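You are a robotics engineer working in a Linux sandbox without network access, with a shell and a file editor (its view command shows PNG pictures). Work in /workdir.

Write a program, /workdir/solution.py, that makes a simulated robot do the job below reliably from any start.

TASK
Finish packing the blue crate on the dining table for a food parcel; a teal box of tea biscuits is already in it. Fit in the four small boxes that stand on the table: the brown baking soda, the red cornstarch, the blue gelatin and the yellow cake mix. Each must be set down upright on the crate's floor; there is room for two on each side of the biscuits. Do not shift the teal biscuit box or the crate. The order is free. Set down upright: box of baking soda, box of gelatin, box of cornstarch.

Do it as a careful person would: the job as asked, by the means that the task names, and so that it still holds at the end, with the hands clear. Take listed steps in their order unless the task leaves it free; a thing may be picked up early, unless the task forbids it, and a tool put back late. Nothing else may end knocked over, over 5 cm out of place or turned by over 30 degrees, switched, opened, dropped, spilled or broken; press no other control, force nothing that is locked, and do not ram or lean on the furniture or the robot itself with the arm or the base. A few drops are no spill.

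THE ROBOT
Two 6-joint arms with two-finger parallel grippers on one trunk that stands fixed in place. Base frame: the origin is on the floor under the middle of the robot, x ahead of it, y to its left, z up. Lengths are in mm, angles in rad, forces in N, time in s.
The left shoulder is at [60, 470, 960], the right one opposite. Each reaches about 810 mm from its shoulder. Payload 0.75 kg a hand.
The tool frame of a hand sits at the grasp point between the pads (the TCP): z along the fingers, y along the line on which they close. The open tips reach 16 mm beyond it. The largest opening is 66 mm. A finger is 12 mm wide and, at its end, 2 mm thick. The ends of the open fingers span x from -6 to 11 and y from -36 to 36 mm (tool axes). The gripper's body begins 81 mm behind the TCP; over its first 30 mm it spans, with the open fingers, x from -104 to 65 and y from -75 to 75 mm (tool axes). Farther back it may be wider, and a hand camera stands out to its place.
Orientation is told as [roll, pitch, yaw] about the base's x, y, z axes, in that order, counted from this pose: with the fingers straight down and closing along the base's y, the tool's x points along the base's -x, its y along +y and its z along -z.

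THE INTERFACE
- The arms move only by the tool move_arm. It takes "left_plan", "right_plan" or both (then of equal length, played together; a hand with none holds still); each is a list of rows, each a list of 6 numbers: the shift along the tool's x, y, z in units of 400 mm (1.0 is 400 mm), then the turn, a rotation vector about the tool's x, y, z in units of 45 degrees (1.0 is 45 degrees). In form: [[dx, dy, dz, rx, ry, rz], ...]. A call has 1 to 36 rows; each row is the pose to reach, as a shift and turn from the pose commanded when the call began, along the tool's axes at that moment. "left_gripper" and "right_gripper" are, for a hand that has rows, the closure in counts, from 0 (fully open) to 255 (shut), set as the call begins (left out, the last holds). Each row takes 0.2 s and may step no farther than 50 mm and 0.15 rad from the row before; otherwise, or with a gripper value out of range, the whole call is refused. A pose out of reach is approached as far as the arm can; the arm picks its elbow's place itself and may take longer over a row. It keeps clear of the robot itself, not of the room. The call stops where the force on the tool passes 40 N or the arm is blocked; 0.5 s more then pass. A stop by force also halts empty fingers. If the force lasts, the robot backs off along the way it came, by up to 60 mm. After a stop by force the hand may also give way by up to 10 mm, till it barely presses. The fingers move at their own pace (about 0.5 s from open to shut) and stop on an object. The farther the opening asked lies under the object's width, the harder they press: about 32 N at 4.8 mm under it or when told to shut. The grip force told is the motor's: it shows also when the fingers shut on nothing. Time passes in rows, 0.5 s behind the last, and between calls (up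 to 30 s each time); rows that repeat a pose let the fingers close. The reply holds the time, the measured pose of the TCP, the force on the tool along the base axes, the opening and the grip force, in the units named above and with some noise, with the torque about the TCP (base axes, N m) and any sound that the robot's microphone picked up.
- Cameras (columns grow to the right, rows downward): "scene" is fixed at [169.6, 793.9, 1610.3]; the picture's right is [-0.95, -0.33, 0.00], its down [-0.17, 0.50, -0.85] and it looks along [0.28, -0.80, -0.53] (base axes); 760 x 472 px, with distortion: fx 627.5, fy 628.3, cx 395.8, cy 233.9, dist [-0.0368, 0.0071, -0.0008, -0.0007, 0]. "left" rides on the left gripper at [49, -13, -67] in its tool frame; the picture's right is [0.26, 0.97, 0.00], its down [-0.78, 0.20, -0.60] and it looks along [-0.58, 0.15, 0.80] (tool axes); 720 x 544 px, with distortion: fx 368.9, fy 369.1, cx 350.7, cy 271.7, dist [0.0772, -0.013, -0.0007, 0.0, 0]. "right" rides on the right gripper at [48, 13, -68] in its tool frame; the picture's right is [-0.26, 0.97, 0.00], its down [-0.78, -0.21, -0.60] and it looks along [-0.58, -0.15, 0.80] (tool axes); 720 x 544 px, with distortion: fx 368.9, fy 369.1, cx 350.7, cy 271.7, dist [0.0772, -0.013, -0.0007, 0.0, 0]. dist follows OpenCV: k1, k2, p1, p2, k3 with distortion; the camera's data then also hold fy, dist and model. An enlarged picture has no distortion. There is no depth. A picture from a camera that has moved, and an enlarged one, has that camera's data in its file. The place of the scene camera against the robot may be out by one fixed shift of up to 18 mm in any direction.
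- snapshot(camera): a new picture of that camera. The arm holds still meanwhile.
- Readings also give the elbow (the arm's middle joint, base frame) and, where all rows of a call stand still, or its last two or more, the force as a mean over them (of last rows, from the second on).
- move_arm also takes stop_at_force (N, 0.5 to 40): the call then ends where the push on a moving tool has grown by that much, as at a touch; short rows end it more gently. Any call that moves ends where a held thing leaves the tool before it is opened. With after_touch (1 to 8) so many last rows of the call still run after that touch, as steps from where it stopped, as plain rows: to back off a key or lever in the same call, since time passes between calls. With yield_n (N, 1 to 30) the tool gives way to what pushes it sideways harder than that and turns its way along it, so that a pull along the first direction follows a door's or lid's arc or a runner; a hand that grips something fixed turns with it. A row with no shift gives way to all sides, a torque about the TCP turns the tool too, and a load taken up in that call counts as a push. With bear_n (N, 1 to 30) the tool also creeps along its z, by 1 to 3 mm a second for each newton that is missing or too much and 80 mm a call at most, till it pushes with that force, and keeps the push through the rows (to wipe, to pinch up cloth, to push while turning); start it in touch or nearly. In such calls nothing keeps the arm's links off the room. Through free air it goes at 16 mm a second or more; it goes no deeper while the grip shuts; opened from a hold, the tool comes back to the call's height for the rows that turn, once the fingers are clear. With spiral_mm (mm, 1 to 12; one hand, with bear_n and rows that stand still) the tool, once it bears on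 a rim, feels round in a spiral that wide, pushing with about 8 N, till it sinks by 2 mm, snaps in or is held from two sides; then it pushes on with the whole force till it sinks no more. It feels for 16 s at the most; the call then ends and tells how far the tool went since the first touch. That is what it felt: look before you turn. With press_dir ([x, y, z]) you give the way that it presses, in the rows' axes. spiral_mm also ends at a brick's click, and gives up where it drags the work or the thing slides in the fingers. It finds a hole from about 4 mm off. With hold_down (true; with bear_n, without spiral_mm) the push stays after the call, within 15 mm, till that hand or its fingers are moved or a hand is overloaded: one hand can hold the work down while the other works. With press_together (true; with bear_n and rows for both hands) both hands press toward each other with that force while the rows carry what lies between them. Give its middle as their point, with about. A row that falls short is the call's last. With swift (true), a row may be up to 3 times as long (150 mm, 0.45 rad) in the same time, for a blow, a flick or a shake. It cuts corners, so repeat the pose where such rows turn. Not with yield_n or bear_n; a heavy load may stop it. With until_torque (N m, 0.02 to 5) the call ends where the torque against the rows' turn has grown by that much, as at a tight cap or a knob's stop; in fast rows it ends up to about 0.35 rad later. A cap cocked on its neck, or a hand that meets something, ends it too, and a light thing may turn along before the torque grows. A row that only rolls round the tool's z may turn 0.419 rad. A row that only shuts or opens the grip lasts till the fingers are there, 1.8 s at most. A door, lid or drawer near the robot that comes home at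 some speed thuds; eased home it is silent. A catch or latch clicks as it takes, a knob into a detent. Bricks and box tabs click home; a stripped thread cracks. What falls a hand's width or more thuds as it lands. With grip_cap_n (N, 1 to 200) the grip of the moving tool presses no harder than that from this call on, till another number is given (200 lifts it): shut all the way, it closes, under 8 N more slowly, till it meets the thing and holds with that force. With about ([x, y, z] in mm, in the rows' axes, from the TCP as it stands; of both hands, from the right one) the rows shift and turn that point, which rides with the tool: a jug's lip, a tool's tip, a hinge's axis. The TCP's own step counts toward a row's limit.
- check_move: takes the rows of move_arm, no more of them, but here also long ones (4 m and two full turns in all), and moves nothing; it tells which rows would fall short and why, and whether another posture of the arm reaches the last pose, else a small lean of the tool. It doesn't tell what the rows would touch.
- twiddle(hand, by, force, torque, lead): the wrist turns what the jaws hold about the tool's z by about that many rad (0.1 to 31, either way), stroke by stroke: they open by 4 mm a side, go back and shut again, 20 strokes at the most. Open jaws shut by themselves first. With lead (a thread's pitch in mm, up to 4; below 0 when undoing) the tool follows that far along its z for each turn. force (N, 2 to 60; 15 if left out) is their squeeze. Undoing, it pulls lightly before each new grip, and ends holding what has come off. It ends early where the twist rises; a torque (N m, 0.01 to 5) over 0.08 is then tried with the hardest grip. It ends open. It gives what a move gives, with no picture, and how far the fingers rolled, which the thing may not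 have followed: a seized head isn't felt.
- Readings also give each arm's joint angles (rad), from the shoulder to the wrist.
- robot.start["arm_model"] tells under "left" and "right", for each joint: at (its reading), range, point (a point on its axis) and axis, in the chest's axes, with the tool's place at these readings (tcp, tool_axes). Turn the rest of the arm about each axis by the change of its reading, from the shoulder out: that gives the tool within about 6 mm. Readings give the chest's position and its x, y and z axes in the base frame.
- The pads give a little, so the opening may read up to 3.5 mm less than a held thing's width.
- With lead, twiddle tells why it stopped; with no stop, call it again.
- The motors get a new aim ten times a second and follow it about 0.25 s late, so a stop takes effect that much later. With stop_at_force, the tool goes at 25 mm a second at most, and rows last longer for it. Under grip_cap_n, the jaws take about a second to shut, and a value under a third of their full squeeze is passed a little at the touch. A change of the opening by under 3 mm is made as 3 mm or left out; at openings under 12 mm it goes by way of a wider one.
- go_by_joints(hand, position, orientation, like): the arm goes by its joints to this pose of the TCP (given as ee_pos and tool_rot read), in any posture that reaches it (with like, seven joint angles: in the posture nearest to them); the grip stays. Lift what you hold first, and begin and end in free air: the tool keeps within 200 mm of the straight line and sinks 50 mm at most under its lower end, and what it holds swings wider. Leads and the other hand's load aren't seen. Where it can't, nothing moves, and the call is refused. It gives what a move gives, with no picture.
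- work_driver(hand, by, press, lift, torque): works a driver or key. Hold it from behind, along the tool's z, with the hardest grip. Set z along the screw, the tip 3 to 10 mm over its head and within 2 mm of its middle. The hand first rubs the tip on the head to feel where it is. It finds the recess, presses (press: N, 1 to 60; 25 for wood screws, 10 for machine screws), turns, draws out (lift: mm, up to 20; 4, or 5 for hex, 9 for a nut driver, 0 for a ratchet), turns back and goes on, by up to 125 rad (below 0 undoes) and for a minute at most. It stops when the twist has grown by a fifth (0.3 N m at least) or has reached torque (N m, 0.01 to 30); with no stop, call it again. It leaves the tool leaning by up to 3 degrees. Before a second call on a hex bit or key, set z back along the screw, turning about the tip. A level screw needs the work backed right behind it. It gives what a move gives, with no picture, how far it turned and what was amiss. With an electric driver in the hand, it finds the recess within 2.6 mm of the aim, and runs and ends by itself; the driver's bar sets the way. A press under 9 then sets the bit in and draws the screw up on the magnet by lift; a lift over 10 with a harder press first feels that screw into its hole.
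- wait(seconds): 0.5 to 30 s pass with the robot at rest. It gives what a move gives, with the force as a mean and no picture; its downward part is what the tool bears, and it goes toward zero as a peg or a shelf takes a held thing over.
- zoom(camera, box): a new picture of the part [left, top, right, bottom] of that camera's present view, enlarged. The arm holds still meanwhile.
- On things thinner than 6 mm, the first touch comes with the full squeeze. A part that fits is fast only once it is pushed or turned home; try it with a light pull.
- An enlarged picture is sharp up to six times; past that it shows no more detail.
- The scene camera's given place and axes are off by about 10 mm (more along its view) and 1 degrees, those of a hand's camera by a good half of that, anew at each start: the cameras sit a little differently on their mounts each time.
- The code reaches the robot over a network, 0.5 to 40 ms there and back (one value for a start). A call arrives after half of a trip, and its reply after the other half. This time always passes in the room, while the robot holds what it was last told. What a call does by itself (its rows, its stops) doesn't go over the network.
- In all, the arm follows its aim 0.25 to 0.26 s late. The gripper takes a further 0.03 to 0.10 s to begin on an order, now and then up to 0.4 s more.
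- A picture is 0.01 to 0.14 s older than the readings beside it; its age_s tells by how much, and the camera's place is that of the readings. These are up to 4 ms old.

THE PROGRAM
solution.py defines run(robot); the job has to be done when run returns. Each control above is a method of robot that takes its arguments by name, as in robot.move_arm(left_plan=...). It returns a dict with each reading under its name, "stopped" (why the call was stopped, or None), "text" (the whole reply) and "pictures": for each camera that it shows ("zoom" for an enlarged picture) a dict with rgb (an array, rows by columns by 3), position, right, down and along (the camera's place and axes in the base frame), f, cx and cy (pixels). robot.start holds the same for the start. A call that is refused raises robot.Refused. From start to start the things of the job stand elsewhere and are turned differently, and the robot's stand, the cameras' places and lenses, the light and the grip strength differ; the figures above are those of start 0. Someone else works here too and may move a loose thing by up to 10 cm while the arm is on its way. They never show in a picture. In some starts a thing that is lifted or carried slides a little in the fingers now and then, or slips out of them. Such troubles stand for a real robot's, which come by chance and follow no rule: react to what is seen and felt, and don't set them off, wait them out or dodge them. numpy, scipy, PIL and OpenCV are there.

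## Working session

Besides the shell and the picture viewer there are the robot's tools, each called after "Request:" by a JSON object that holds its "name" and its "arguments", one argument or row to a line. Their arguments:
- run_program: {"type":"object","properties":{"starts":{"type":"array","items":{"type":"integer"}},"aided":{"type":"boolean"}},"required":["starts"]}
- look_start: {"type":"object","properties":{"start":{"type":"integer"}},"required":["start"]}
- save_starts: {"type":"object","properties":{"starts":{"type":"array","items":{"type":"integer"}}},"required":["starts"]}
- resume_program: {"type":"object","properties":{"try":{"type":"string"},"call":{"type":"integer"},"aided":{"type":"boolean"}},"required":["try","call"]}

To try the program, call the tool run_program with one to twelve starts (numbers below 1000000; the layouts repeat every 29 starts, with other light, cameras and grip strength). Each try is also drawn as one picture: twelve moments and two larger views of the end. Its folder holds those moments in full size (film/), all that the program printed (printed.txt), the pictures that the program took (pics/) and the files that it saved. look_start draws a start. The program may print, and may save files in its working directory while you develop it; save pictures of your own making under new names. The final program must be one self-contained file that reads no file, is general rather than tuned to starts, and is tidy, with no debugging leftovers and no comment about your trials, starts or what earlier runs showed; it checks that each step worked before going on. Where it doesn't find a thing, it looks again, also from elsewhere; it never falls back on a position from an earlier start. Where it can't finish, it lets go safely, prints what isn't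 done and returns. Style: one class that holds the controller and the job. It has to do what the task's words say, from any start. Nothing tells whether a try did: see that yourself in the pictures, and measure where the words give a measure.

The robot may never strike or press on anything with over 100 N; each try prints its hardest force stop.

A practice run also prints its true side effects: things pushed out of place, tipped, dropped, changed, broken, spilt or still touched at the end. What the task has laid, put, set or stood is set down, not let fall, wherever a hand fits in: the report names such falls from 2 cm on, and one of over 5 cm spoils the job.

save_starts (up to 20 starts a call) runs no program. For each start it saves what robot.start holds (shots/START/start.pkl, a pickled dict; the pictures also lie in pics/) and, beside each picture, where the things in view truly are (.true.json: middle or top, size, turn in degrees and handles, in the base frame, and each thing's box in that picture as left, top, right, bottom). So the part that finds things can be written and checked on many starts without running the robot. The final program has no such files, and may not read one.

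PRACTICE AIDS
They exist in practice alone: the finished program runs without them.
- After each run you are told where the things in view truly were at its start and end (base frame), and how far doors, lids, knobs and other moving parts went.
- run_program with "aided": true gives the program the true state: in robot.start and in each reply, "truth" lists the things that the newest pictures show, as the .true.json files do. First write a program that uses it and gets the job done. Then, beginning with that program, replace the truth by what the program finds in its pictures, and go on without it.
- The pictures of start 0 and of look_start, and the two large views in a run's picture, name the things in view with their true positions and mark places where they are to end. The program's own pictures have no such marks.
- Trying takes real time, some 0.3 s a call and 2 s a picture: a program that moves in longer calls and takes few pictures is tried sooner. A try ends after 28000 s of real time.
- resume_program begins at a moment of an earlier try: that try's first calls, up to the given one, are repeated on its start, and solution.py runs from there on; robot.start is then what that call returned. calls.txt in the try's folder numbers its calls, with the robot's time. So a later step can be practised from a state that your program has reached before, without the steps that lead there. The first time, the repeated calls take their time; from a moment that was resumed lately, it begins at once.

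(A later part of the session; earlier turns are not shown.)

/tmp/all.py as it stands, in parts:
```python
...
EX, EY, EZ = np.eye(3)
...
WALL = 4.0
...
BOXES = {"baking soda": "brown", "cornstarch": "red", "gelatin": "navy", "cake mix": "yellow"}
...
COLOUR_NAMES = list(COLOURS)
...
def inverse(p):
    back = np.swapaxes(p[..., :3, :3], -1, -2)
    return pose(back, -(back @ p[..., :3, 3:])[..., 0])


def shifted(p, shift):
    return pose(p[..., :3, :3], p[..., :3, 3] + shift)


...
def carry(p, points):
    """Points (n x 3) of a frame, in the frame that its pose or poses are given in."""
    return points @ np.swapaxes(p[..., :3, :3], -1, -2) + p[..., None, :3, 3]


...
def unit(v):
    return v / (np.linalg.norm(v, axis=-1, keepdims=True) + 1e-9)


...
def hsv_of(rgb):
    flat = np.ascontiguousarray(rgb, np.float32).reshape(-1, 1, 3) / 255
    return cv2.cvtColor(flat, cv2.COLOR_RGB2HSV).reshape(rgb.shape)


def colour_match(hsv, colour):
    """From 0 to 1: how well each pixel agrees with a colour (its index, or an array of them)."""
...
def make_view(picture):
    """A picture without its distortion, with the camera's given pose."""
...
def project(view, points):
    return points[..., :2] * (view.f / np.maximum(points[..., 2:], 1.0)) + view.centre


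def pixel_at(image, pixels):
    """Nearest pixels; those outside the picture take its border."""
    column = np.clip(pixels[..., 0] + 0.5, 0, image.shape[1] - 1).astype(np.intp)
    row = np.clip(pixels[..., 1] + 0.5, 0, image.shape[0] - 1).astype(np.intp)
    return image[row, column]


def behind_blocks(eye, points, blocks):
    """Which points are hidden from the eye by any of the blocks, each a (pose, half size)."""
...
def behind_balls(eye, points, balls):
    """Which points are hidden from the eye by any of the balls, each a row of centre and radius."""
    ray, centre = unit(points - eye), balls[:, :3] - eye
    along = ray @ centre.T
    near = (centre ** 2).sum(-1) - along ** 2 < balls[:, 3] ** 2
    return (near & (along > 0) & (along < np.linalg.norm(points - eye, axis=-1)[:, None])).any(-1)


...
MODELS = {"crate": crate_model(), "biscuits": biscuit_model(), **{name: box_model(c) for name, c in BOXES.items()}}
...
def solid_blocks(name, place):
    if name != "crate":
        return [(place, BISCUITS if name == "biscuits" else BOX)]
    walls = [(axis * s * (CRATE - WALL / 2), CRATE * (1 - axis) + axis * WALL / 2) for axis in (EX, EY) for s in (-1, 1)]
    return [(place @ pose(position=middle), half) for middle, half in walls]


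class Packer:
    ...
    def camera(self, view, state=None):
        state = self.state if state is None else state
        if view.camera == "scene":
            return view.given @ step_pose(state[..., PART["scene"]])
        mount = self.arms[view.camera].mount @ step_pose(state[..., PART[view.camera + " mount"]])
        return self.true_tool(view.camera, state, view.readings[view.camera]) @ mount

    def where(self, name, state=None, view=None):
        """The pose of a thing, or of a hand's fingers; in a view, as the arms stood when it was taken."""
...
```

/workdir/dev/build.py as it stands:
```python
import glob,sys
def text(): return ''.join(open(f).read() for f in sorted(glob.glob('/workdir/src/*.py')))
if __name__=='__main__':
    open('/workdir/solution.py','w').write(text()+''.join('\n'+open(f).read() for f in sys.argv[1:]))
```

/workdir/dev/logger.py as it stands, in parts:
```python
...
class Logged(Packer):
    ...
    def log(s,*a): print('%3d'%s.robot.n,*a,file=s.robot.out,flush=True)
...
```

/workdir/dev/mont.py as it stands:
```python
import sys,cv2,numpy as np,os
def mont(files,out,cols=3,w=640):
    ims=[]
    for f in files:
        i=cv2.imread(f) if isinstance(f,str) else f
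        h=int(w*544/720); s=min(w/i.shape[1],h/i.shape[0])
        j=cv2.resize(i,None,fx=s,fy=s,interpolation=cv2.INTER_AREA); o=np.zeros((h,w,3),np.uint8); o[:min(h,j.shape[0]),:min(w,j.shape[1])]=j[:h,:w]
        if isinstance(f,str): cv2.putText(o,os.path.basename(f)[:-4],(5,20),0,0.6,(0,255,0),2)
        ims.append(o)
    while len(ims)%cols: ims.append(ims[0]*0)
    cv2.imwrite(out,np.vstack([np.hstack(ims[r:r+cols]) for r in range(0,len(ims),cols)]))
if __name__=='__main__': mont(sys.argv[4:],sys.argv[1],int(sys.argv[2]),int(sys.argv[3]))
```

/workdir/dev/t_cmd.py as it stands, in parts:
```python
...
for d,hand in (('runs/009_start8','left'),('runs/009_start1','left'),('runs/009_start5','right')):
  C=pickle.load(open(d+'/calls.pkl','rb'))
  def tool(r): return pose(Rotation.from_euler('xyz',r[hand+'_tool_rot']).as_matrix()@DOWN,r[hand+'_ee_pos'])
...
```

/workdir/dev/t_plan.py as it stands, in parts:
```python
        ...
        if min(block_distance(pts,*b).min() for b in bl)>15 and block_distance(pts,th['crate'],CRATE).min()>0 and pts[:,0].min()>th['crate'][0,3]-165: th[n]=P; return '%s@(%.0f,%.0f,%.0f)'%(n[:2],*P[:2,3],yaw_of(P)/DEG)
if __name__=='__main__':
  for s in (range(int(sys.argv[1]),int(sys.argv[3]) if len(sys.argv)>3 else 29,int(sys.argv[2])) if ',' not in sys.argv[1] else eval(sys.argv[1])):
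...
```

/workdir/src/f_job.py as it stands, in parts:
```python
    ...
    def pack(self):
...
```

```bash
cd /workdir; grep -c "CHOOSE held" runs/01[234]_start*/log.txt | awk -F: '{s+=$2} END {print s,"carries"}'; grep -E "REJECT|isn't|!!" runs/01[234]_start*/log.txt | cut -c1-220; echo; grep -E "CHOOSE|TROUBLE|hold |LET GO|!!|REJECT" runs/014_start69/log.txt | grep gelatin | cut -c1-190;  grep -E "CHOOSE|TROUBLE|hold |LET GO|!!|REJECT" runs/014_start71/log.txt | cut -c1-190; grep -h "END" runs/01[234]_start*/log.txt | cut -c1-30 | tr '\n' ' '
```

```text
158 carries
runs/013_start50/log.txt:   !! 46 move_arm stopped in row 18 (right hand): the held thing left the tool; the commanded []
runs/013_start55/log.txt:   !! 186 move_arm stopped in row 2 (left hand): the held thing left the tool; the commanded p []
runs/014_start67/log.txt: 88    REJECT gelatin merit -3 s:0.55/168 l:0.52/186 r:0.83/117 [604.9  68.4 825.1]
runs/014_start67/log.txt:146    REJECT gelatin merit 1 s:0.49/149 l:0.48/186 r:0.83/131 [605.2  68.2 825.1]
runs/014_start69/log.txt:   !! 183 move_arm stopped in row 9 (left hand): the held thing left the tool; the commanded p []

141 CHOOSE  gelatin left lean 64 from [638.3 111.5 822.4] 80 to [604.9 140.5 822.9] -75 DRAGS skew 23 cost 9.5 0.4s
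157 LET GO gelatin at [607.2 136.4 823.5] yaw -75 tilt 1.6 ERR [-2.6  5.8  0.5] -3.3 TRUE [609.0, 132.0, 825.0] -72.0 0
165 CHOOSE  gelatin left lean 55 from [609.6 131.2 822.6] -72 to [506.5   8.3 826.9] 0 PACKS cost 3.0 0.4s
181   hold gelatin pads [ 0.9  0.  42.8] lean 55.2 y axis [ 0.1 57.3 -0.1]
181 CHOOSE held gelatin left lean 55 from [609.  132.6 843.5] -72 to [506.5   8.4 827. ] 0 PACKS cost 0.8 0.1s
183 TROUBLE the gelatin slipped out of the fingers
184 LET GO gelatin at [609.8 130.1 861. ] yaw -72 tilt 1.0 ERR [ 4.   1.5 38.1] -0.9 TRUE [605.0, 130.0, 825.0] -71.0 0
192 CHOOSE  gelatin left lean 72 from [605.3 127.8 822.6] 109 to [506.5   8.3 826.9] 0 PACKS cost 3.0 0.4s
212   hold gelatin pads [-0.4 -0.1 47.8] lean 71.7 y axis [ 0.1 57.3 -0.8]
212 CHOOSE held gelatin left lean 72 from [604.8 129.  843.2] -71 to [506.4   8.3 826.9] 0 PACKS cost 0.8 0.1s
219   hold gelatin pads [ 0.2 -0.2 47.8] lean 71.4 y axis [ 0.4 57.3 -0.7]
225   hold gelatin pads [-0.6 -0.3 48.3] lean 71.7 y axis [ 0.2 57.3 -0.7]
229 LET GO gelatin at [506.4   6.4 826.2] yaw 0 tilt 0.2 ERR [-0.4 -0.3 -0.7] 0.1 TRUE [506.0, 8.0, 829.0] 0.0 0
 14 CHOOSE  cake mix left lean 72 from [501.4 233.6 823.8] 87 to [658.5  15.1 827.8] -60 PACKS cost 19.6 1.8s
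 31   hold cake mix pads [ 1.1 -0.2 71.8] lean 72.3 y axis [-0.2 57.3 -0.3]
 31 TROUBLE the cake mix is held too high
 32 LET GO cake mix at [502.3 235.8 825.2] yaw -94 tilt 0.2 ERR [0.  0.2 0.9] 0.4 TRUE [498.0, 234.0, 825.0] 86.0 0
 40 CHOOSE  cake mix left lean 72 from [502.9 235.1 823.9] -93 to [658.7  14.5 827.9] -60 PACKS cost 20.3 1.6s
 55   hold cake mix pads [ 0.8 -0.4 63.5] lean 71.9 y axis [-0.3 57.3  0.4]
 55 TROUBLE the cake mix is held too high
 56 LET GO cake mix at [500.9 237.  825.9] yaw -94 tilt 1.0 ERR [0.4 0.8 1.7] -0.6 TRUE [496.0, 235.0, 825.0] 87.0 1
 64 CHOOSE  gelatin left lean 72 from [698.9 227.1 823.7] 103 to [608.8 219.2 824. ] -90 DRAGS skew 8 cost 21.0 1.5s
 79 LET GO gelatin at [608.2 220.  824. ] yaw -90 tilt 0.4 ERR [ 0.7  0.1 -0.2] 0.7 TRUE [603.0, 219.0, 825.0] -91.0 1
 87 CHOOSE  gelatin left lean 72 from [607.  219.6 823.9] -91 to [658.8  13.9 828. ] -60 PACKS cost 14.6 1.5s
103   hold gelatin pads [-0.8 -0.4 70.9] lean 72.7 y axis [-0.4 57.3  0.4]
103 TROUBLE the gelatin is held too high
107 LET GO gelatin at [609.9 220.  826.2] yaw -91 tilt 0.8 ERR [0.5 0.  1.9] 0.0 TRUE [605.0, 219.0, 825.0] -91.0 0
115 CHOOSE  gelatin left lean 72 from [610.1 220.1 824. ] -91 to [658.7  13.8 828.2] -60 PACKS cost 15.3 1.6s
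132   hold gelatin pads [ 0.  -0.1 47.8] lean 71.9 y axis [-0.2 57.3  0.8]
132 CHOOSE held gelatin left lean 72 from [610.  221.5 851.6] -91 to [658.6  13.8 828.2] -60 PACKS cost 11.9 1.0s
138   hold gelatin pads [ 0.9  0.1 58. ] lean 72.1 y axis [-0.  57.3 -0.1]
138 TROUBLE the gelatin slid in the fingers
141   hold gelatin pads [ 1.   0.2 58.4] lean 72.1 y axis [-0.1 57.3 -0. ]
141 CHOOSE held gelatin left lean 72 from [653.6  17.  945.2] -60 to [658.5  13.9 828.1] -60 PACKS cost 12.4 1.0s
146   hold gelatin pads [ 1.1  0.2 58.5] lean 72.2 y axis [-0.2 57.3 -0. ]
154   hold gelatin pads [ 0.4  0.3 58.3] lean 72.5 y axis [-0.1 57.3 -0.1]
156 LET GO gelatin at [659.   12.9 828.2] yaw -60 tilt 0.2 ERR [ 0.9 -0.1 -0. ] 0.0 TRUE [654.0, 12.0, 829.0] -60.0 0
164 CHOOSE  cake mix left lean 64 from [499.2 236.8 824. ] -93 to [658.7 111.  828.1] -0 PACKS cost 9.1 1.3s
179   hold cake mix pads [ 2.7 -0.1 45.7] lean 64.3 y axis [-0.3 57.3  0. ]
179 CHOOSE held cake mix left lean 64 from [497.7 240.  845.2] -94 to [658.8 110.9 828. ] -0 PACKS cost 7.0 0.8s
186   hold cake mix pads [ 2.1  0.1 50.2] lean 64.0 y axis [-0.6 57.3  0.1]
195   hold cake mix pads [ 1.3  0.2 52.4] lean 64.2 y axis [-0.4 57.3  0.1]
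197 LET GO cake mix at [659.3 110.4 828.2] yaw 0 tilt 0.1 ERR [1.  1.5 0.1] 0.1 TRUE [654.0, 108.0, 829.0] -180.0 0
205 CHOOSE  cornstarch right lean 55 from [ 440.1 -147.2  823.9] 82 to [510.3  88.1 828.2] 60 PACKS cost 5.9 0.9s
220   hold cornstarch pads [ 0.3  0.2 69.8] lean 54.8 y axis [-0.8 57.3 -0.3]
220 TROUBLE the cornstarch is held too high
221 LET GO cornstarch at [ 440.6 -149.9  823.4] yaw 80 tilt 0.2 ERR [ 0.1 -1.  -0.6] -0.8 TRUE [436.0, -150.0, 825.0] 81.0 0
229 CHOOSE  baking soda right lean 55 from [ 590.5 -279.8  823.6] 1 to [510.4  88.2 828.1] 60 PACKS cost 5.9 0.9s
248   hold baking soda pads [ 1.6 -0.4 43.2] lean 54.7 y axis [ 0.3 57.3 -0.8]
248 CHOOSE held baking soda right lean 55 from [ 590.2 -282.9  846. ] 1 to [510.5  88.2 828. ] 60 PACKS cost 3.9 0.5s
254   hold baking soda pads [ 0.7 -0.2 43. ] lean 54.8 y axis [ 0.4 57.3 -0.8]
261   hold baking soda pads [ 0.6 -0.1 43.1] lean 54.6 y axis [ 0.4 57.3 -0.8]
264 LET GO baking soda at [512.2  88.1 827.5] yaw 60 tilt 0.5 ERR [ 0.6  0.  -0.5] -0.4 TRUE [507.0, 87.0, 829.0] 60.0 0
272 CHOOSE  cornstarch right lean 64 from [ 440.5 -149.9  823.5] 80 to [510.4  -8.7 828. ] -0 PACKS cost 3.0 0.6s
291   hold cornstarch pads [ 0.3 -0.2 46.2] lean 64.1 y axis [-0.  57.3 -0.3]
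291 CHOOSE held cornstarch right lean 64 from [ 441.1 -151.8  845.7] 80 to [510.4  -8.7 827.9] -0 PACKS cost 0.8 0.1s
298   hold cornstarch pads [ 0.2 -0.7 50.8] lean 63.1 y axis [ 0.  57.3  0. ]
307   hold cornstarch pads [ 0.1 -0.5 51.4] lean 63.5 y axis [-0.4 57.3 -0.5]
310 LET GO cornstarch at [511.8  -9.7 827.4] yaw 0 tilt 0.3 ERR [-0.8  0.1 -0.4] 0.0 TRUE [508.0, -11.0, 829.0] 0.0 0
223 END 941s cpu 37s offsets [ 184 END 726s cpu 35s offsets [ 173 END 685s cpu 32s offsets [ 238 END 965s cpu 41s offsets [ 264 END 1011s cpu 36s offsets  213 END 829s cpu 39s offsets [ 242 END 969s cpu 53s offsets [ 274 END 1093s cpu 47s offsets  209 END 855s cpu 43s offsets [ 256 END 961s cpu 39s offsets [ 182 END 730s cpu 33s offsets [ 231 END 893s cpu 42s offsets [ 179 END 739s cpu 37s offsets [ 209 END 791s cpu 35s offsets [ 250 END 1001s cpu 46s offsets  241 END 952s cpu 42s offsets [ 198 END 825s cpu 37s offsets [ 188 END 757s cpu 36s offsets [ 202 END 852s cpu 40s offsets [ 234 END 861s cpu 41s offsets [ 260 END 1004s cpu 38s offsets  183 END 787s cpu 39s offsets [ 274 END 1113s cpu 57s offsets  185 END 781s cpu 32s offsets [ 238 END 917s cpu 35s offsets [ 189 END 770s cpu 34s offsets [ 319 END 1173s cpu 48s offsets  309 END 1148s cpu 45s offsets  182 END 752s cpu 37s offsets [ 186 END 752s cpu 36s offsets [ 205 END 814s cpu 35s offsets [ 256 END 1043s cpu 44s offsets  205 END 803s cpu 32s offsets [ 213 END 845s cpu 40s offsets [ 
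```

```bash
cd /workdir; grep -nE "gelatin" runs/014_start67/log.txt | cut -c1-200 | head -60;  grep -E "CHOOSE|TROUBLE|REJ" runs/014_start67/log.txt | cut -c1-160; ls runs/014_start67 | grep -E "ov08|ov14"
```

```text
11: 14    adopt gelatin merit 71 s:0.55/162 l:0.60/138 l:0.73/186 l:0.57/186 r:0.84/71 r:0.81/148 r:0.83/152 at [605.8  69.3 824.4] yaw -1 tilt 0.0 ERR [ 1.1  0.5 -0.1] -0.7
34: 33    follow gelatin r:0.90/16 at [605.3  69.4 824.7] yaw -1 tilt 0.0 ERR [1.3 0.3 0. ] -0.6
46: 42    follow gelatin s:0.82/27 at [605.3  69.6 824.8] yaw -1 tilt 0.0 ERR [1.3 0.5 0. ] -0.6
63: 55    follow gelatin s:0.57/168 l:0.50/186 r:0.83/134 at [605.2  69.6 824.9] yaw -1 tilt 0.0 ERR [1.3 0.2 0. ] -0.6
71: 60    follow gelatin s:0.60/176 l:0.51/95 r:0.89/164 at [605.2  69.9 824.8] yaw -1 tilt 0.0 ERR [1.4 0.5 0. ] -0.5
81: 67    follow gelatin l:0.61/60 r:0.88/164 at [605.5  70.  825.1] yaw -1 tilt 0.1 ERR [1.6 0.8 0.1] -0.5
87: 72    follow gelatin s:0.57/176 l:0.46/12 r:0.88/164 at [605.5  70.  825.1] yaw -0 tilt 0.1 ERR [1.6 0.7 0. ] -0.5
95: 77    follow gelatin s:0.53/176 l:0.94/12 r:0.88/163 at [605.5  70.  825. ] yaw -0 tilt 0.1 ERR [ 1.6  0.7 -0. ] -0.5
110: 88    follow gelatin s:0.57/168 l:0.52/186 r:0.81/119 at [605.6  69.9 825. ] yaw -0 tilt 0.1 ERR [ 1.6  0.6 -0. ] -0.5
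112: 88    REJECT gelatin merit -3 s:0.55/168 l:0.52/186 r:0.83/117 [604.9  68.4 825.1]
119:103    adopt gelatin merit 59 s:0.55/168 l:0.52/186 r:0.83/118 l:0.58/133 l:0.73/154 l:0.53/186 r:0.73/88 r:0.82/149 r:0.81/117 s:0.64/130 at [605.7  69.5 825. ] yaw -0 tilt 0.0 ERR [1.8 0.2 0. ] 
125:108    follow gelatin s:0.58/176 l:0.55/186 r:0.87/38 at [605.3  69.  825.1] yaw -0 tilt 0.0 ERR [ 1.5 -0.2  0. ] -0.3
173:146    REJECT gelatin merit 1 s:0.49/149 l:0.48/186 r:0.83/131 [605.2  68.2 825.1]
180:161    adopt gelatin merit 58 s:0.49/149 l:0.48/186 r:0.83/131 l:0.66/143 l:0.58/159 l:0.51/186 r:0.82/111 r:0.80/141 r:0.81/123 s:0.63/130 at [605.9  68.7 825.1] yaw -1 tilt 0.1 ERR [ 2.1 -0.4  0
187:166    follow gelatin l:0.89/40 at [605.6  68.9 825.1] yaw -1 tilt 0.1 ERR [ 2.  -0.5 -0. ] -0.5
195:171    follow gelatin l:0.89/41 at [605.5  68.8 825. ] yaw -1 tilt 0.1 ERR [ 2.  -0.7 -0.1] -0.5
201:176    follow gelatin l:0.87/24 at [605.4  68.8 825. ] yaw -1 tilt 0.1 ERR [ 2.1 -0.7 -0.1] -0.5
209:181    follow gelatin l:0.88/49 at [605.4  68.8 825. ] yaw -1 tilt 0.1 ERR [ 2.1 -0.7 -0.1] -0.5
218:187    follow gelatin s:0.82/25 l:0.86/80 at [605.3  69.  825. ] yaw -1 tilt 0.1 ERR [ 2.1 -0.5 -0.1] -0.5
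233:198    follow gelatin s:0.49/168 l:0.59/186 r:0.82/130 at [605.3  68.9 825. ] yaw -1 tilt 0.1 ERR [ 2.2 -0.5 -0.1] -0.5
235:198 CHOOSE  gelatin left lean 55 from [605.3  68.9 825. ] -1 to [ 459.3 -113.3  829. ] -60 PACKS cost 3.8 1.2s
241:204    adopt gelatin merit 40 s:0.52/166 l:0.87/40 r:0.89/162 at [605.9  70.1 825.2] yaw -1 tilt 0.0 ERR [ 2.8  0.7 -0. ] -0.9
250:210    adopt gelatin merit 23 l:0.90/28 r:0.74/121 at [604.5  70.4 825.3] yaw -1 tilt 0.0 ERR [1.4 1.  0. ] -0.6
255:215    adopt gelatin merit 26 s:0.49/140 l:0.90/20 r:0.85/137 at [605.   74.2 845.9] yaw -0 tilt 0.6 ERR [ 2.8  1.8 -0.4] -0.2
259:215   hold gelatin pads [-0.6 -0.1 38.6] lean 55.1 y axis [ 0.4 57.3  0.2]
260:215 CHOOSE held gelatin left lean 55 from [605.   74.2 845.9] -0 to [461.2  41.4 825.3] -90 TABLE cost 2.8 0.2s
264:221    adopt gelatin merit 37 s:0.92/13 l:0.61/20 r:0.85/143 at [453.4  48.1 853.8] yaw -91 tilt 0.3 ERR [ 2.2  3.7 -2.5] -0.0
268:221   hold gelatin pads [ 2.5 -0.4 39.8] lean 54.7 y axis [-0.1 57.3  0.5]
271:224 LET GO gelatin at [462.1  42.1 826.8] yaw -90 tilt 0.3 ERR [ 1.9  3.6 -1.6] -0.8 TRUE [457.0, 39.0, 828.0] -89.0 0
280:232    adopt gelatin merit 76 s:0.88/106 l:0.87/162 r:0.80/39 at [462.1  38.9 825.3] yaw -89 tilt 0.0 ERR [ 0.9  1.5 -0. ] -0.2
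282:232 CHOOSE  gelatin right lean 45 from [462.2  38.9 825.3] -89 to [ 459.3 -100.2  829.2] -0 PACKS cost 2.7 0.9s
288:237    adopt gelatin merit 87 s:0.89/106 l:0.87/184 r:0.92/39 at [462.5  38.  825.3] yaw -89 tilt 0.0 ERR [ 1.4  0.6 -0.1] -0.3
296:242    adopt gelatin merit 53 l:0.87/183 r:0.91/26 at [462.6  38.1 825.2] yaw -89 tilt 0.0 ERR [ 1.6  0.8 -0.2] -0.3
301:247    adopt gelatin merit 70 s:0.89/102 l:0.83/171 r:0.89/24 at [462.7  38.1 845.5] yaw 91 tilt 0.1 ERR [ 1.6 -0.2 -0.8] -0.4
305:247   hold gelatin pads [-1.7 -0.1 39.5] lean 44.6 y axis [ 0.4 57.3 -0. ]
306:247 CHOOSE held gelatin right lean 45 from [462.6  38.1 845.4] 91 to [ 459.3 -100.3  829.1] -0 PACKS cost 0.6 0.1s
310:253    adopt gelatin merit 58 s:0.87/106 l:0.79/153 r:0.86/24 at [ 453.5 -104.3  950. ] yaw -1 tilt 1.0 ERR [1.4 0.4 0.7] -0.7
314:253   hold gelatin pads [-1.4 -0.3 39.3] lean 44.8 y axis [ 0.6 57.3 -0.2]
323:263    adopt gelatin merit 20 s:0.65/88 l:0.76/75 r:0.89/24 at [ 459.4 -101.1  843.5] yaw -0 tilt 0.3 ERR [1.3 0.6 0.3] -0.5
327:263   hold gelatin pads [-1.5 -0.3 39.6] lean 44.9 y axis [ 0.8 57.3 -0.5]
330:266 LET GO gelatin at [ 460.6 -102.1  829.3] yaw 0 tilt 0.7 ERR [1.5 0.7 0. ] 0.2 TRUE [456.0, -102.0, 829.0] -180.0 1
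338:274    adopt gelatin merit 76 s:0.90/96 l:0.89/113 r:0.79/119 at [ 459.7 -102.5  829.3] yaw -0 tilt 0.0 ERR [0.7 1.2 0. ] -0.1
 14 CHOOSE  cornstarch right lean 0 from [ 426.8 -382.3  824.4] -3 to [ 460.1 -200.9  828.6] -0 PACKS cost 13.7 3.5s
 28 CHOOSE held cornstarch right lean 0 from [ 427.6 -381.9  847.8] -3 to [ 459.8 -200.9  828.5] -0 PACKS cost 11.7 1.5s
 55 CHOOSE  cake mix left lean 30 from [432.4 113.8 825. ] 133 to [461.8  41.4 824.9] -90 TABLE cost 11.1 2.0s
 72 CHOOSE held cake mix left lean 30 from [434.7 116.9 848.8] -47 to [461.9  41.3 825.1] -90 TABLE cost 9.1 1.1s
 88    REJECT gelatin merit -3 s:0.55/168 l:0.52/186 r:0.83/117 [604.9  68.4 825.1]
103 CHOOSE  cake mix right lean 55 from [462.7  42.1 825. ] -89 to [ 608.3 -100.9  829.1] -0 PACKS cost 9.1 2.1s
121 CHOOSE held cake mix right lean 55 from [462.1  40.4 846.9] 91 to [ 608.3 -114.1  829.1] 60 PACKS cost 2.9 0.5s
146    REJECT gelatin merit 1 s:0.49/149 l:0.48/186 r:0.83/131 [605.2  68.2 825.1]
161 CHOOSE  baking soda right lean 30 from [ 685.  -364.6  824.8] 18 to [ 607.9 -211.1  829.2] -0 PACKS cost 8.1 1.3s
176 CHOOSE held baking soda right lean 30 from [ 684.  -363.5  846.9] 18 to [ 607.6 -210.8  829.3] -0 PACKS cost 6.1 0.7s
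198 CHOOSE  gelatin left lean 55 from [605.3  68.9 825. ] -1 to [ 459.3 -113.3  829. ] -60 PACKS cost 3.8 1.2s
215 CHOOSE held gelatin left lean 55 from [605.   74.2 845.9] -0 to [461.2  41.4 825.3] -90 TABLE cost 2.8 0.2s
232 CHOOSE  gelatin right lean 45 from [462.2  38.9 825.3] -89 to [ 459.3 -100.2  829.2] -0 PACKS cost 2.7 0.9s
247 CHOOSE held gelatin right lean 45 from [462.6  38.1 845.4] 91 to [ 459.3 -100.3  829.1] -0 PACKS cost 0.6 0.1s
ov086_scene.jpg
ov087_left.jpg
ov088_right.jpg
ov144_scene.jpg
ov145_left.jpg
ov146_right.jpg
ov148_left.jpg
```

```bash
cd /workdir/runs/014_start67; ls pics | grep -E "^0(86|87|88)"; python ../../dev/mont.py /tmp/m.png 2 760 pics/086_*.png pics/087_*.png ov086_scene.jpg ov087_left.jpg
```

```text
086_left.json
086_left.png
087_zoom.json
087_zoom.png
```

View /tmp/m.png

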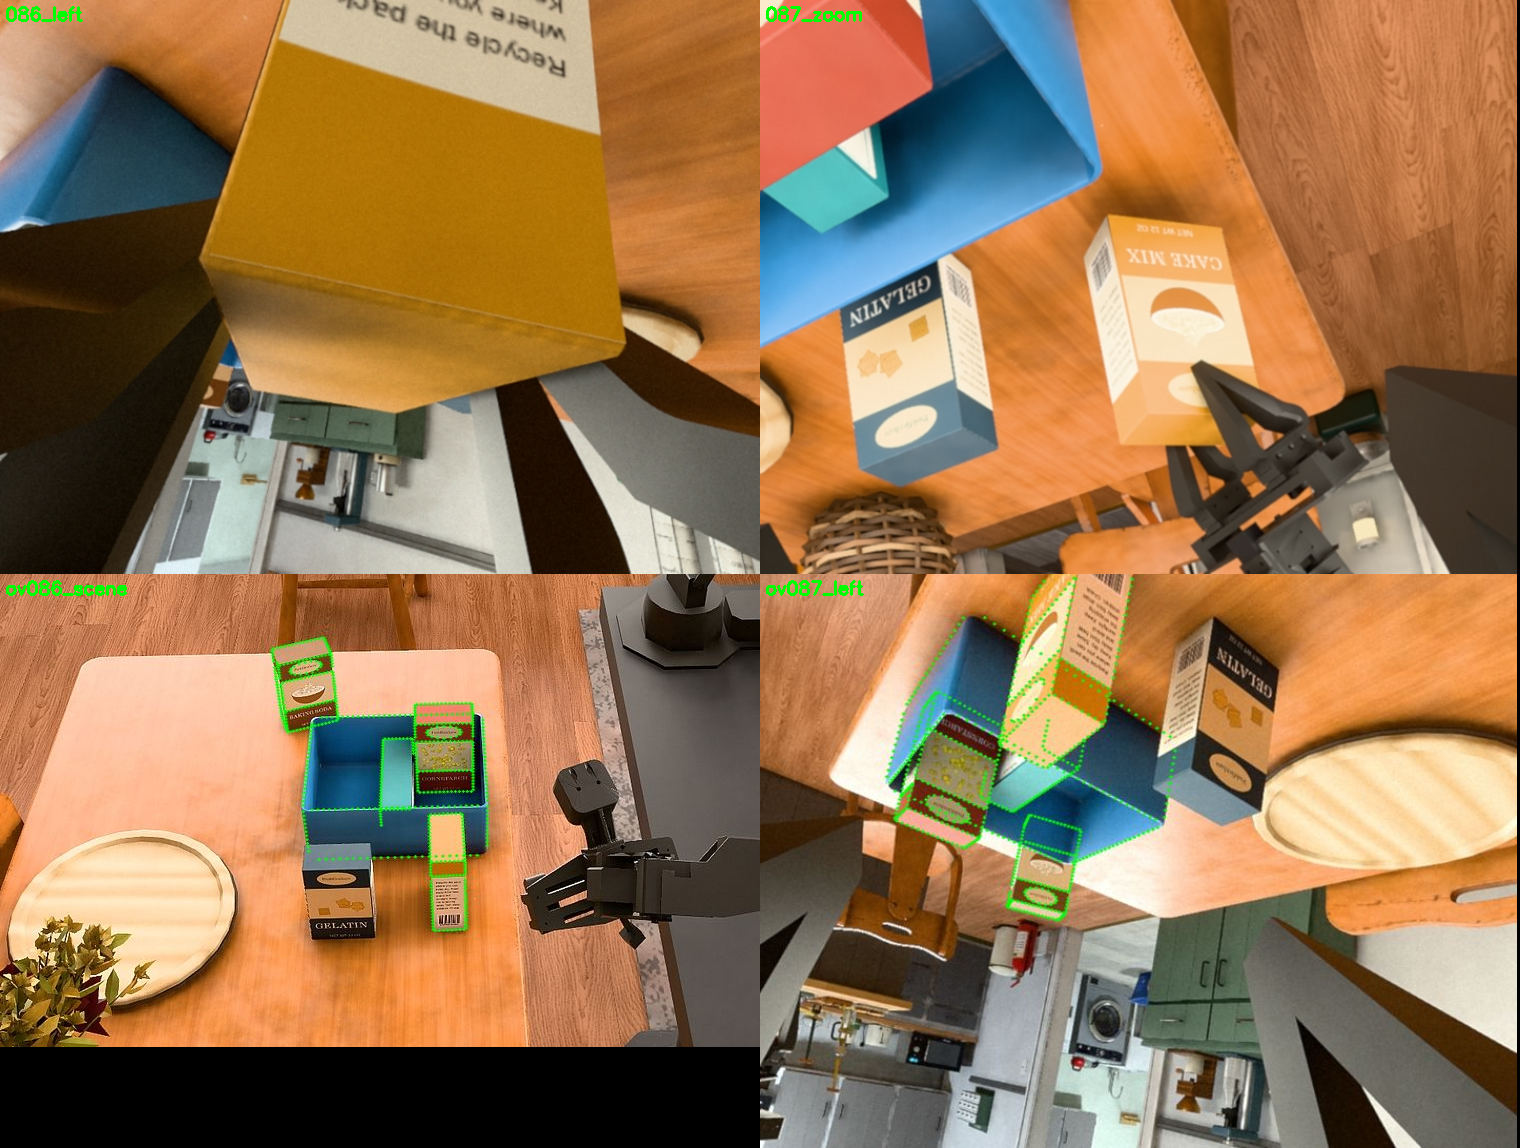

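```bash
cd /workdir; cat > dev/supp.py <<'EOF'
import re,glob,sys,numpy as np,collections
D=collections.defaultdict(list); R=collections.defaultdict(list)
for f in glob.glob('/workdir/runs/%s_start*/log.txt'%sys.argv[1]):
    for l in open(f):
        m=re.match(r'\s*(\d+)\s+(follow|adopt|REJECT) (baking soda|cornstarch|gelatin|cake mix|crate|biscuits)',l)
        if m:
            for c,s,n in re.findall(r'([slr]):([\d.]+)/(\d+)',l):
                if int(n)>90: D[m[3],c].append(float(s)); R[f.split('/')[-2],m[3],c].append(float(s))
for k in sorted(D): print(k,len(D[k]),np.percentile(D[k],[0,1,5,25,50]).round(2))
for v,k in sorted((round(np.median(v),2),k) for k,v in R.items() if len(v)>2 and k[1] not in('crate','biscuits'))[:25]: print(v,k)
for v,k in sorted((round(np.median(v),2),k) for k,v in R.items() if len(v)>2 and k[1] in('crate',))[:6]: print(v,k)
EOF
python dev/supp.py '01[234]'; ls dev; python - <<'EOF'
import cv2,numpy as np,glob
for f,pts in (('ov086_scene.jpg',[(312,302),(360,303),(355,325),(312,345),(340,278)]),('ov087_left.jpg',[(470,170),(490,100),(490,140),(420,120),(415,170),(440,205)])):
    im=cv2.imread('/workdir/runs/014_start67/'+f)[:,:,::-1]
    for x,y in pts:
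        if 'left' in f: x,y=int(x*720/760),int(y*720/760)
        c=im[y-1:y+2,x-1:x+2].mean((0,1)); print(f,c.round(),cv2.cvtColor((c/255).astype('f4')[None,None],cv2.COLOR_RGB2HSV).round(2))
EOF
```

```text
('baking soda', 'l') 569 [0.61 0.75 0.79 0.84 0.86]
('baking soda', 'r') 377 [0.66 0.75 0.82 0.85 0.86]
('baking soda', 's') 535 [0.71 0.76 0.8  0.85 0.88]
('cake mix', 'l') 465 [0.5  0.74 0.78 0.84 0.87]
('cake mix', 'r') 473 [0.62 0.69 0.75 0.8  0.83]
('cake mix', 's') 523 [0.67 0.71 0.75 0.83 0.85]
('cornstarch', 'l') 522 [0.71 0.75 0.79 0.83 0.86]
('cornstarch', 'r') 286 [0.76 0.78 0.8  0.83 0.85]
('cornstarch', 's') 474 [0.67 0.76 0.81 0.86 0.88]
('crate', 'l') 543 [0.48 0.5  0.55 0.62 0.68]
('crate', 'r') 411 [0.61 0.64 0.68 0.74 0.77]
('crate', 's') 549 [0.5  0.56 0.62 0.76 0.82]
('gelatin', 'l') 411 [0.38 0.47 0.55 0.76 0.84]
('gelatin', 'r') 516 [0.51 0.7  0.75 0.82 0.85]
('gelatin', 's') 533 [0.49 0.54 0.71 0.8  0.86]
0.55 ('013_start66', 'gelatin', 'l')
0.56 ('012_start20', 'gelatin', 'l')
0.57 ('014_start67', 'gelatin', 's')
0.58 ('014_start67', 'gelatin', 'l')
0.6 ('014_start78', 'gelatin', 'l')
0.69 ('012_start25', 'gelatin', 'l')
0.7 ('014_start70', 'gelatin', 'l')
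0.74 ('013_start63', 'gelatin', 'l')
0.75 ('012_start28', 'gelatin', 's')
0.76 ('012_start14', 'gelatin', 'l')
0.76 ('013_start66', 'gelatin', 's')
0.76 ('014_start73', 'gelatin', 'l')
0.77 ('012_start14', 'gelatin', 's')
0.78 ('014_start71', 'gelatin', 'l')
0.79 ('012_start18', 'gelatin', 'l')
0.79 ('013_start62', 'gelatin', 's')
0.79 ('013_start64', 'gelatin', 'l')
0.79 ('014_start71', 'gelatin', 's')
0.8 ('012_start28', 'gelatin', 'l')
0.8 ('013_start50', 'gelatin', 'r')
0.8 ('013_start50', 'gelatin', 's')
0.8 ('013_start61', 'cake mix', 'r')
0.8 ('013_start63', 'cake mix', 'r')
0.8 ('013_start65', 'cake mix', 'r')
0.8 ('014_start70', 'gelatin', 's')
0.6 ('014_start67', 'crate', 'l')
0.61 ('012_start28', 'crate', 's')
0.62 ('012_start28', 'crate', 'l')
0.62 ('013_start65', 'crate', 'l')
0.62 ('014_start77', 'crate', 'l')
0.63 ('012_start19', 'crate', 'l')
build.py
cal.pkl
cal1.py
cal2.pkl
cal2.py
cols.pkl
exp_grip.py
exp_joint.py
exp_stop.py
faces.pkl
fing.py
fing2.py
fitbb.py
grips.py
head.py
kin.py
lay.py
lib.py
lifts.py
logger.py
mont.py
rect.py
scenecams.pkl
slips.py
stats.py
supp.py
t1.py
t2.py
t3.py
t4.py
t5.py
t_cmd.py
t_det.py
t_plan.py
t_sing.py
t_why.py
t_why2.py
t_why3.py
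torq.py
util.py
vis.py
ov086_scene.jpg [30. 26. 23.] [[[25.07  0.25  0.12]]]
ov086_scene.jpg [31. 25. 24.] [[[10.59  0.24  0.12]]]
ov086_scene.jpg [197. 128.  68.] [[[27.89  0.66  0.77]]]
ov086_scene.jpg [82. 47. 25.] [[[22.72  0.69  0.32]]]
ov086_scene.jpg [115. 140. 140.] [[[179.48   0.18   0.55]]]
ov087_left.jpg [199. 139.  75.] [[[31.05  0.63  0.78]]]
ov087_left.jpg [90. 70. 56.] [[[25.58  0.38  0.35]]]
ov087_left.jpg [210. 142.  73.] [[[30.39  0.65  0.82]]]
ov087_left.jpg [179. 148. 110.] [[[33.03  0.39  0.7 ]]]
ov087_left.jpg [248. 242. 226.] [[[44.46  0.09  0.97]]]
ov087_left.jpg [129. 154. 160.] [[[1.9213e+02 1.9000e-01 6.3000e-01]]]
```

```bash
cd /workdir/runs/014_start67; ls pics | wc -l; ls pics | head -12; python - <<'EOF'
import pickle
c=pickle.load(open('calls.pkl','rb'))
for x in c[:8]: print(x[0],{k:(v if k!='right_plan' and k!='left_plan' else len(v)) for k,v in x[1].items()},{k:list(v) for k,v in x[2].get('pictures',{}).items()}.keys())
print(sum(len(x[2].get('pictures',{})) for x in c), c[1][2].keys())
EOF
du -sh /workdir/runs; df -h /workdir | tail -1
```

```text
252
000_left.json
000_left.png
000_right.json
000_right.png
000_scene.json
000_scene.png
003_left.json
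003_left.png
005_left.json
005_left.png
008_left.json
008_left.png
start {} dict_keys(['scene', 'right', 'left'])
move_arm {'left_plan': 23} dict_keys([])
snapshot {'camera': 'left'} dict_keys(['left'])
move_arm {'left_plan': 20} dict_keys([])
snapshot {'camera': 'left'} dict_keys(['left'])
move_arm {'left_plan': 17} dict_keys([])
snapshot {'camera': 'left'} dict_keys(['left'])
move_arm {'right_plan': 18} dict_keys([])
126 dict_keys(['stopped', 'text', 'time_s', 'left_ee_pos', 'left_tool_rot', 'left_wrist_force', 'left_wrist_torque', 'left_width', 'left_grasp_force', 'left_joint angles', 'left_elbow', 'right_ee_pos', 'right_tool_rot', 'right_wrist_force', 'right_wrist_torque', 'right_width', 'right_grasp_force', 'right_joint angles', 'right_elbow', "left joints allow a turn about the tool's z of", 'chest position', 'chest axes', 'truth', 'pictures'])
4.4G	/workdir/runs
/dev/vda        252G  6.3G   75G   8% /
```

```bash
cd /workdir/dev; cat > replay.py <<'EOF'
from lib import *
class Replay:
    Refused=KeyError
    def __init__(s,d):
        s.calls=pickle.load(open(d+'/calls.pkl','rb')); s.n=0
        s.files=[f for f in sorted(glob.glob(d+'/pics/*.png')) if not os.path.basename(f).startswith('000')]
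        s.start=s.calls[0][2]
        for c,p in s.start['pictures'].items(): p['rgb']=cv2.imread(f'{d}/pics/000_{c}.png')[:,:,::-1]
    def __getattr__(s,name):
        def call(**kw):
            while True:
                s.n+=1
                if s.n>=len(s.calls): raise EOFError
                n,k,r=s.calls[s.n]
                r=dict(r,pictures={c:dict(p,file=s.files.pop(0)) for c,p in r.get('pictures',{}).items()})
                if n==name and k.get('camera')==kw.get('camera'): break
                if not (n=='snapshot' and k['camera']=='scene'): raise EOFError
            for p in r['pictures'].values(): p['rgb']=cv2.imread(p['file'])[:,:,::-1]
            return r
        return call
class Collect(Packer):
    def view_of(s,c,p):
        v=super().view_of(c,p); v.pic={k:x for k,x in p.items() if k!='rgb'}; s.fresh.append(v); return v
    def drive(s,*a,**k):
        if set(BOXES)<=set(s.anchor):
            for v in s.fresh:
                if 'file' in v.pic: s.data.append(dict(pic=v.pic,camera=v.camera,cam=s.camera(v),balls=v.balls,usable=np.packbits(v.usable),things={n:s.where(n,view=v) for n in s.anchor}))
            s.fresh=[]
        super().drive(*a,**k)
if __name__=='__main__':
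  for d in sys.argv[1:]:
    p=Collect.__new__(Collect); p.fresh=[]; p.data=[]; r=Replay(d); p.__init__(r)
    try: p.pack()
    except (EOFError,RuntimeError) as e: print('ended',repr(e))
    print(d,r.n,len(r.calls),len(p.data),flush=True); pickle.dump(p.data,open(d+'/views.pkl','wb'))
EOF
(timeout 570 python replay.py ../runs/012_start{20,25,28,14,18} ../runs/013_start{66,63,61,50,65} | grep -v Setback) & (timeout 570 python replay.py ../runs/014_start{67,78,70,73,71,77,68,74,75} | grep -v Setback); wait
```

```text
../runs/014_start67 274 275 114
ended EOFError()
../runs/014_start78 101 214 41
ended EOFError()
../runs/014_start70 60 190 24
../runs/014_start73 182 183 72
../runs/014_start71 319 320 130
ended EOFError()
../runs/014_start77 186 206 77
../runs/014_start68 185 186 72
../runs/014_start74 186 187 72
../runs/014_start75 205 206 83
../runs/012_start20 213 214 86
ended EOFError()
../runs/012_start25 148 243 57
../runs/012_start28 209 210 87
../runs/012_start14 223 224 89
../runs/012_start18 238 239 94
ended EOFError()
../runs/013_start66 183 184 72
ended EOFError()
../runs/013_start63 52 203 23
ended EOFError()
../runs/013_start61 78 199 35
ended EOFError()
../runs/013_start50 177 232 79
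../runs/013_start65 260 261 102
```

```bash
cd /workdir/dev; cat > colours.py <<'EOF'
from lib import *
def load(pat='../runs/*/views.pkl',step=1):
    for f in sorted(glob.glob(pat)):
        for d in pickle.load(open(f,'rb'))[::step]:
            v=make_view(dict(d['pic'],rgb=cv2.imread(d['pic']['file'])[:,:,::-1])); v.usable=np.unpackbits(d['usable'])[:v.usable.size].reshape(v.usable.shape)
            yield f.split('/')[-2],d,v
def hider(d,name):
    back=inverse(d['things'][name]); eye=(back@d['cam'])[:3,3]
    blocks=[(back@p,h-.5) for n in d['things'] if n!=name for p,h in solid_blocks(n,d['things'][n])]
    if name=='crate': blocks+=[(shifted(place,-2.5*EZ),np.where(half>WALL,half-(9,9,2.5),0.5)) for place,half in solid_blocks(name,np.eye(4))]
    balls=d['balls'].copy(); balls[:,:3]=carry(back,balls[:,:3])
    return lambda P,e: behind_blocks(e,P,blocks)|behind_balls(eye,P+eye-e,balls)
if __name__=='__main__':
  out={}
  for run,d,v in load(step=2):
    for n in BOXES:
        m=MODELS[n]; rel=inverse(d['cam'])@d['things'][n]; eye=inverse(rel)[:3,3]
        P=(m.point[:,None]+m.inward*3.5).reshape(-1,3); N=m.normal.reshape(-1,3); C=m.colour.ravel()
        S=carry(rel,P); px=project(v,S); ok=((unit(eye-P)*N).sum(-1)>.35)&(S[:,2]>20)&(pixel_at(v.usable,px)>0)&(v.f/S[:,2]>.9)
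        ok[ok]=~hider(d,n)(P[ok],eye)
        for c,rgb in zip(C[ok],pixel_at(v.image,px[ok])): out.setdefault(COLOUR_NAMES[c],[]).append(rgb)
  out={k:np.array(x) for k,x in out.items()}; pickle.dump(out,open('cols2.pkl','wb'))
  for k,x in out.items():
    h=hsv_of(x); print(k,len(x),'match',np.percentile(colour_match(h,COLOUR_NAMES.index(k)),[2,5,10,20,50]).round(2).tolist())
EOF
python colours.py; python - <<'EOF'
import pickle,numpy as np,cv2
o=pickle.load(open('/workdir/dev/cols2.pkl','rb')); ims=[]
for k,x in o.items():
    x=x[np.random.permutation(len(x))[:12000]]; h=cv2.cvtColor((x/255).astype('f4')[:,None],cv2.COLOR_RGB2HSV)[:,0]
    col=[]
    for a,b in ((h[:,1],h[:,2]),(((h[:,0]+40)%360)/(360 if k=='navy' else 120),h[:,2])):
        im=np.full((300,300,3),128,np.uint8)
        for t in np.arange(0,1.01,.1): cv2.line(im,(int(t*299),0),(int(t*299),299),(150,150,150)); cv2.line(im,(0,int(t*299)),(299,int(t*299)),(150,150,150))
        im[299-(b*299).astype(int),np.clip(a*299,0,299).astype(int)]=x[:,::-1]; cv2.putText(im,k,(5,15),0,.5,(0,255,0)); col.append(im)
    ims.append(np.vstack(col))
cv2.imwrite('/tmp/m.png',np.hstack(ims))
EOF
```

```text
navy 31139 match [0.0, 0.03, 0.3, 0.99, 1.0]
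pale 62752 match [0.05, 0.18, 0.41, 0.99, 1.0]
yellow 32787 match [0.06, 0.3, 0.84, 1.0, 1.0]
brown 24616 match [0.72, 0.98, 1.0, 1.0, 1.0]
red 24820 match [0.57, 0.97, 1.0, 1.0, 1.0]
```

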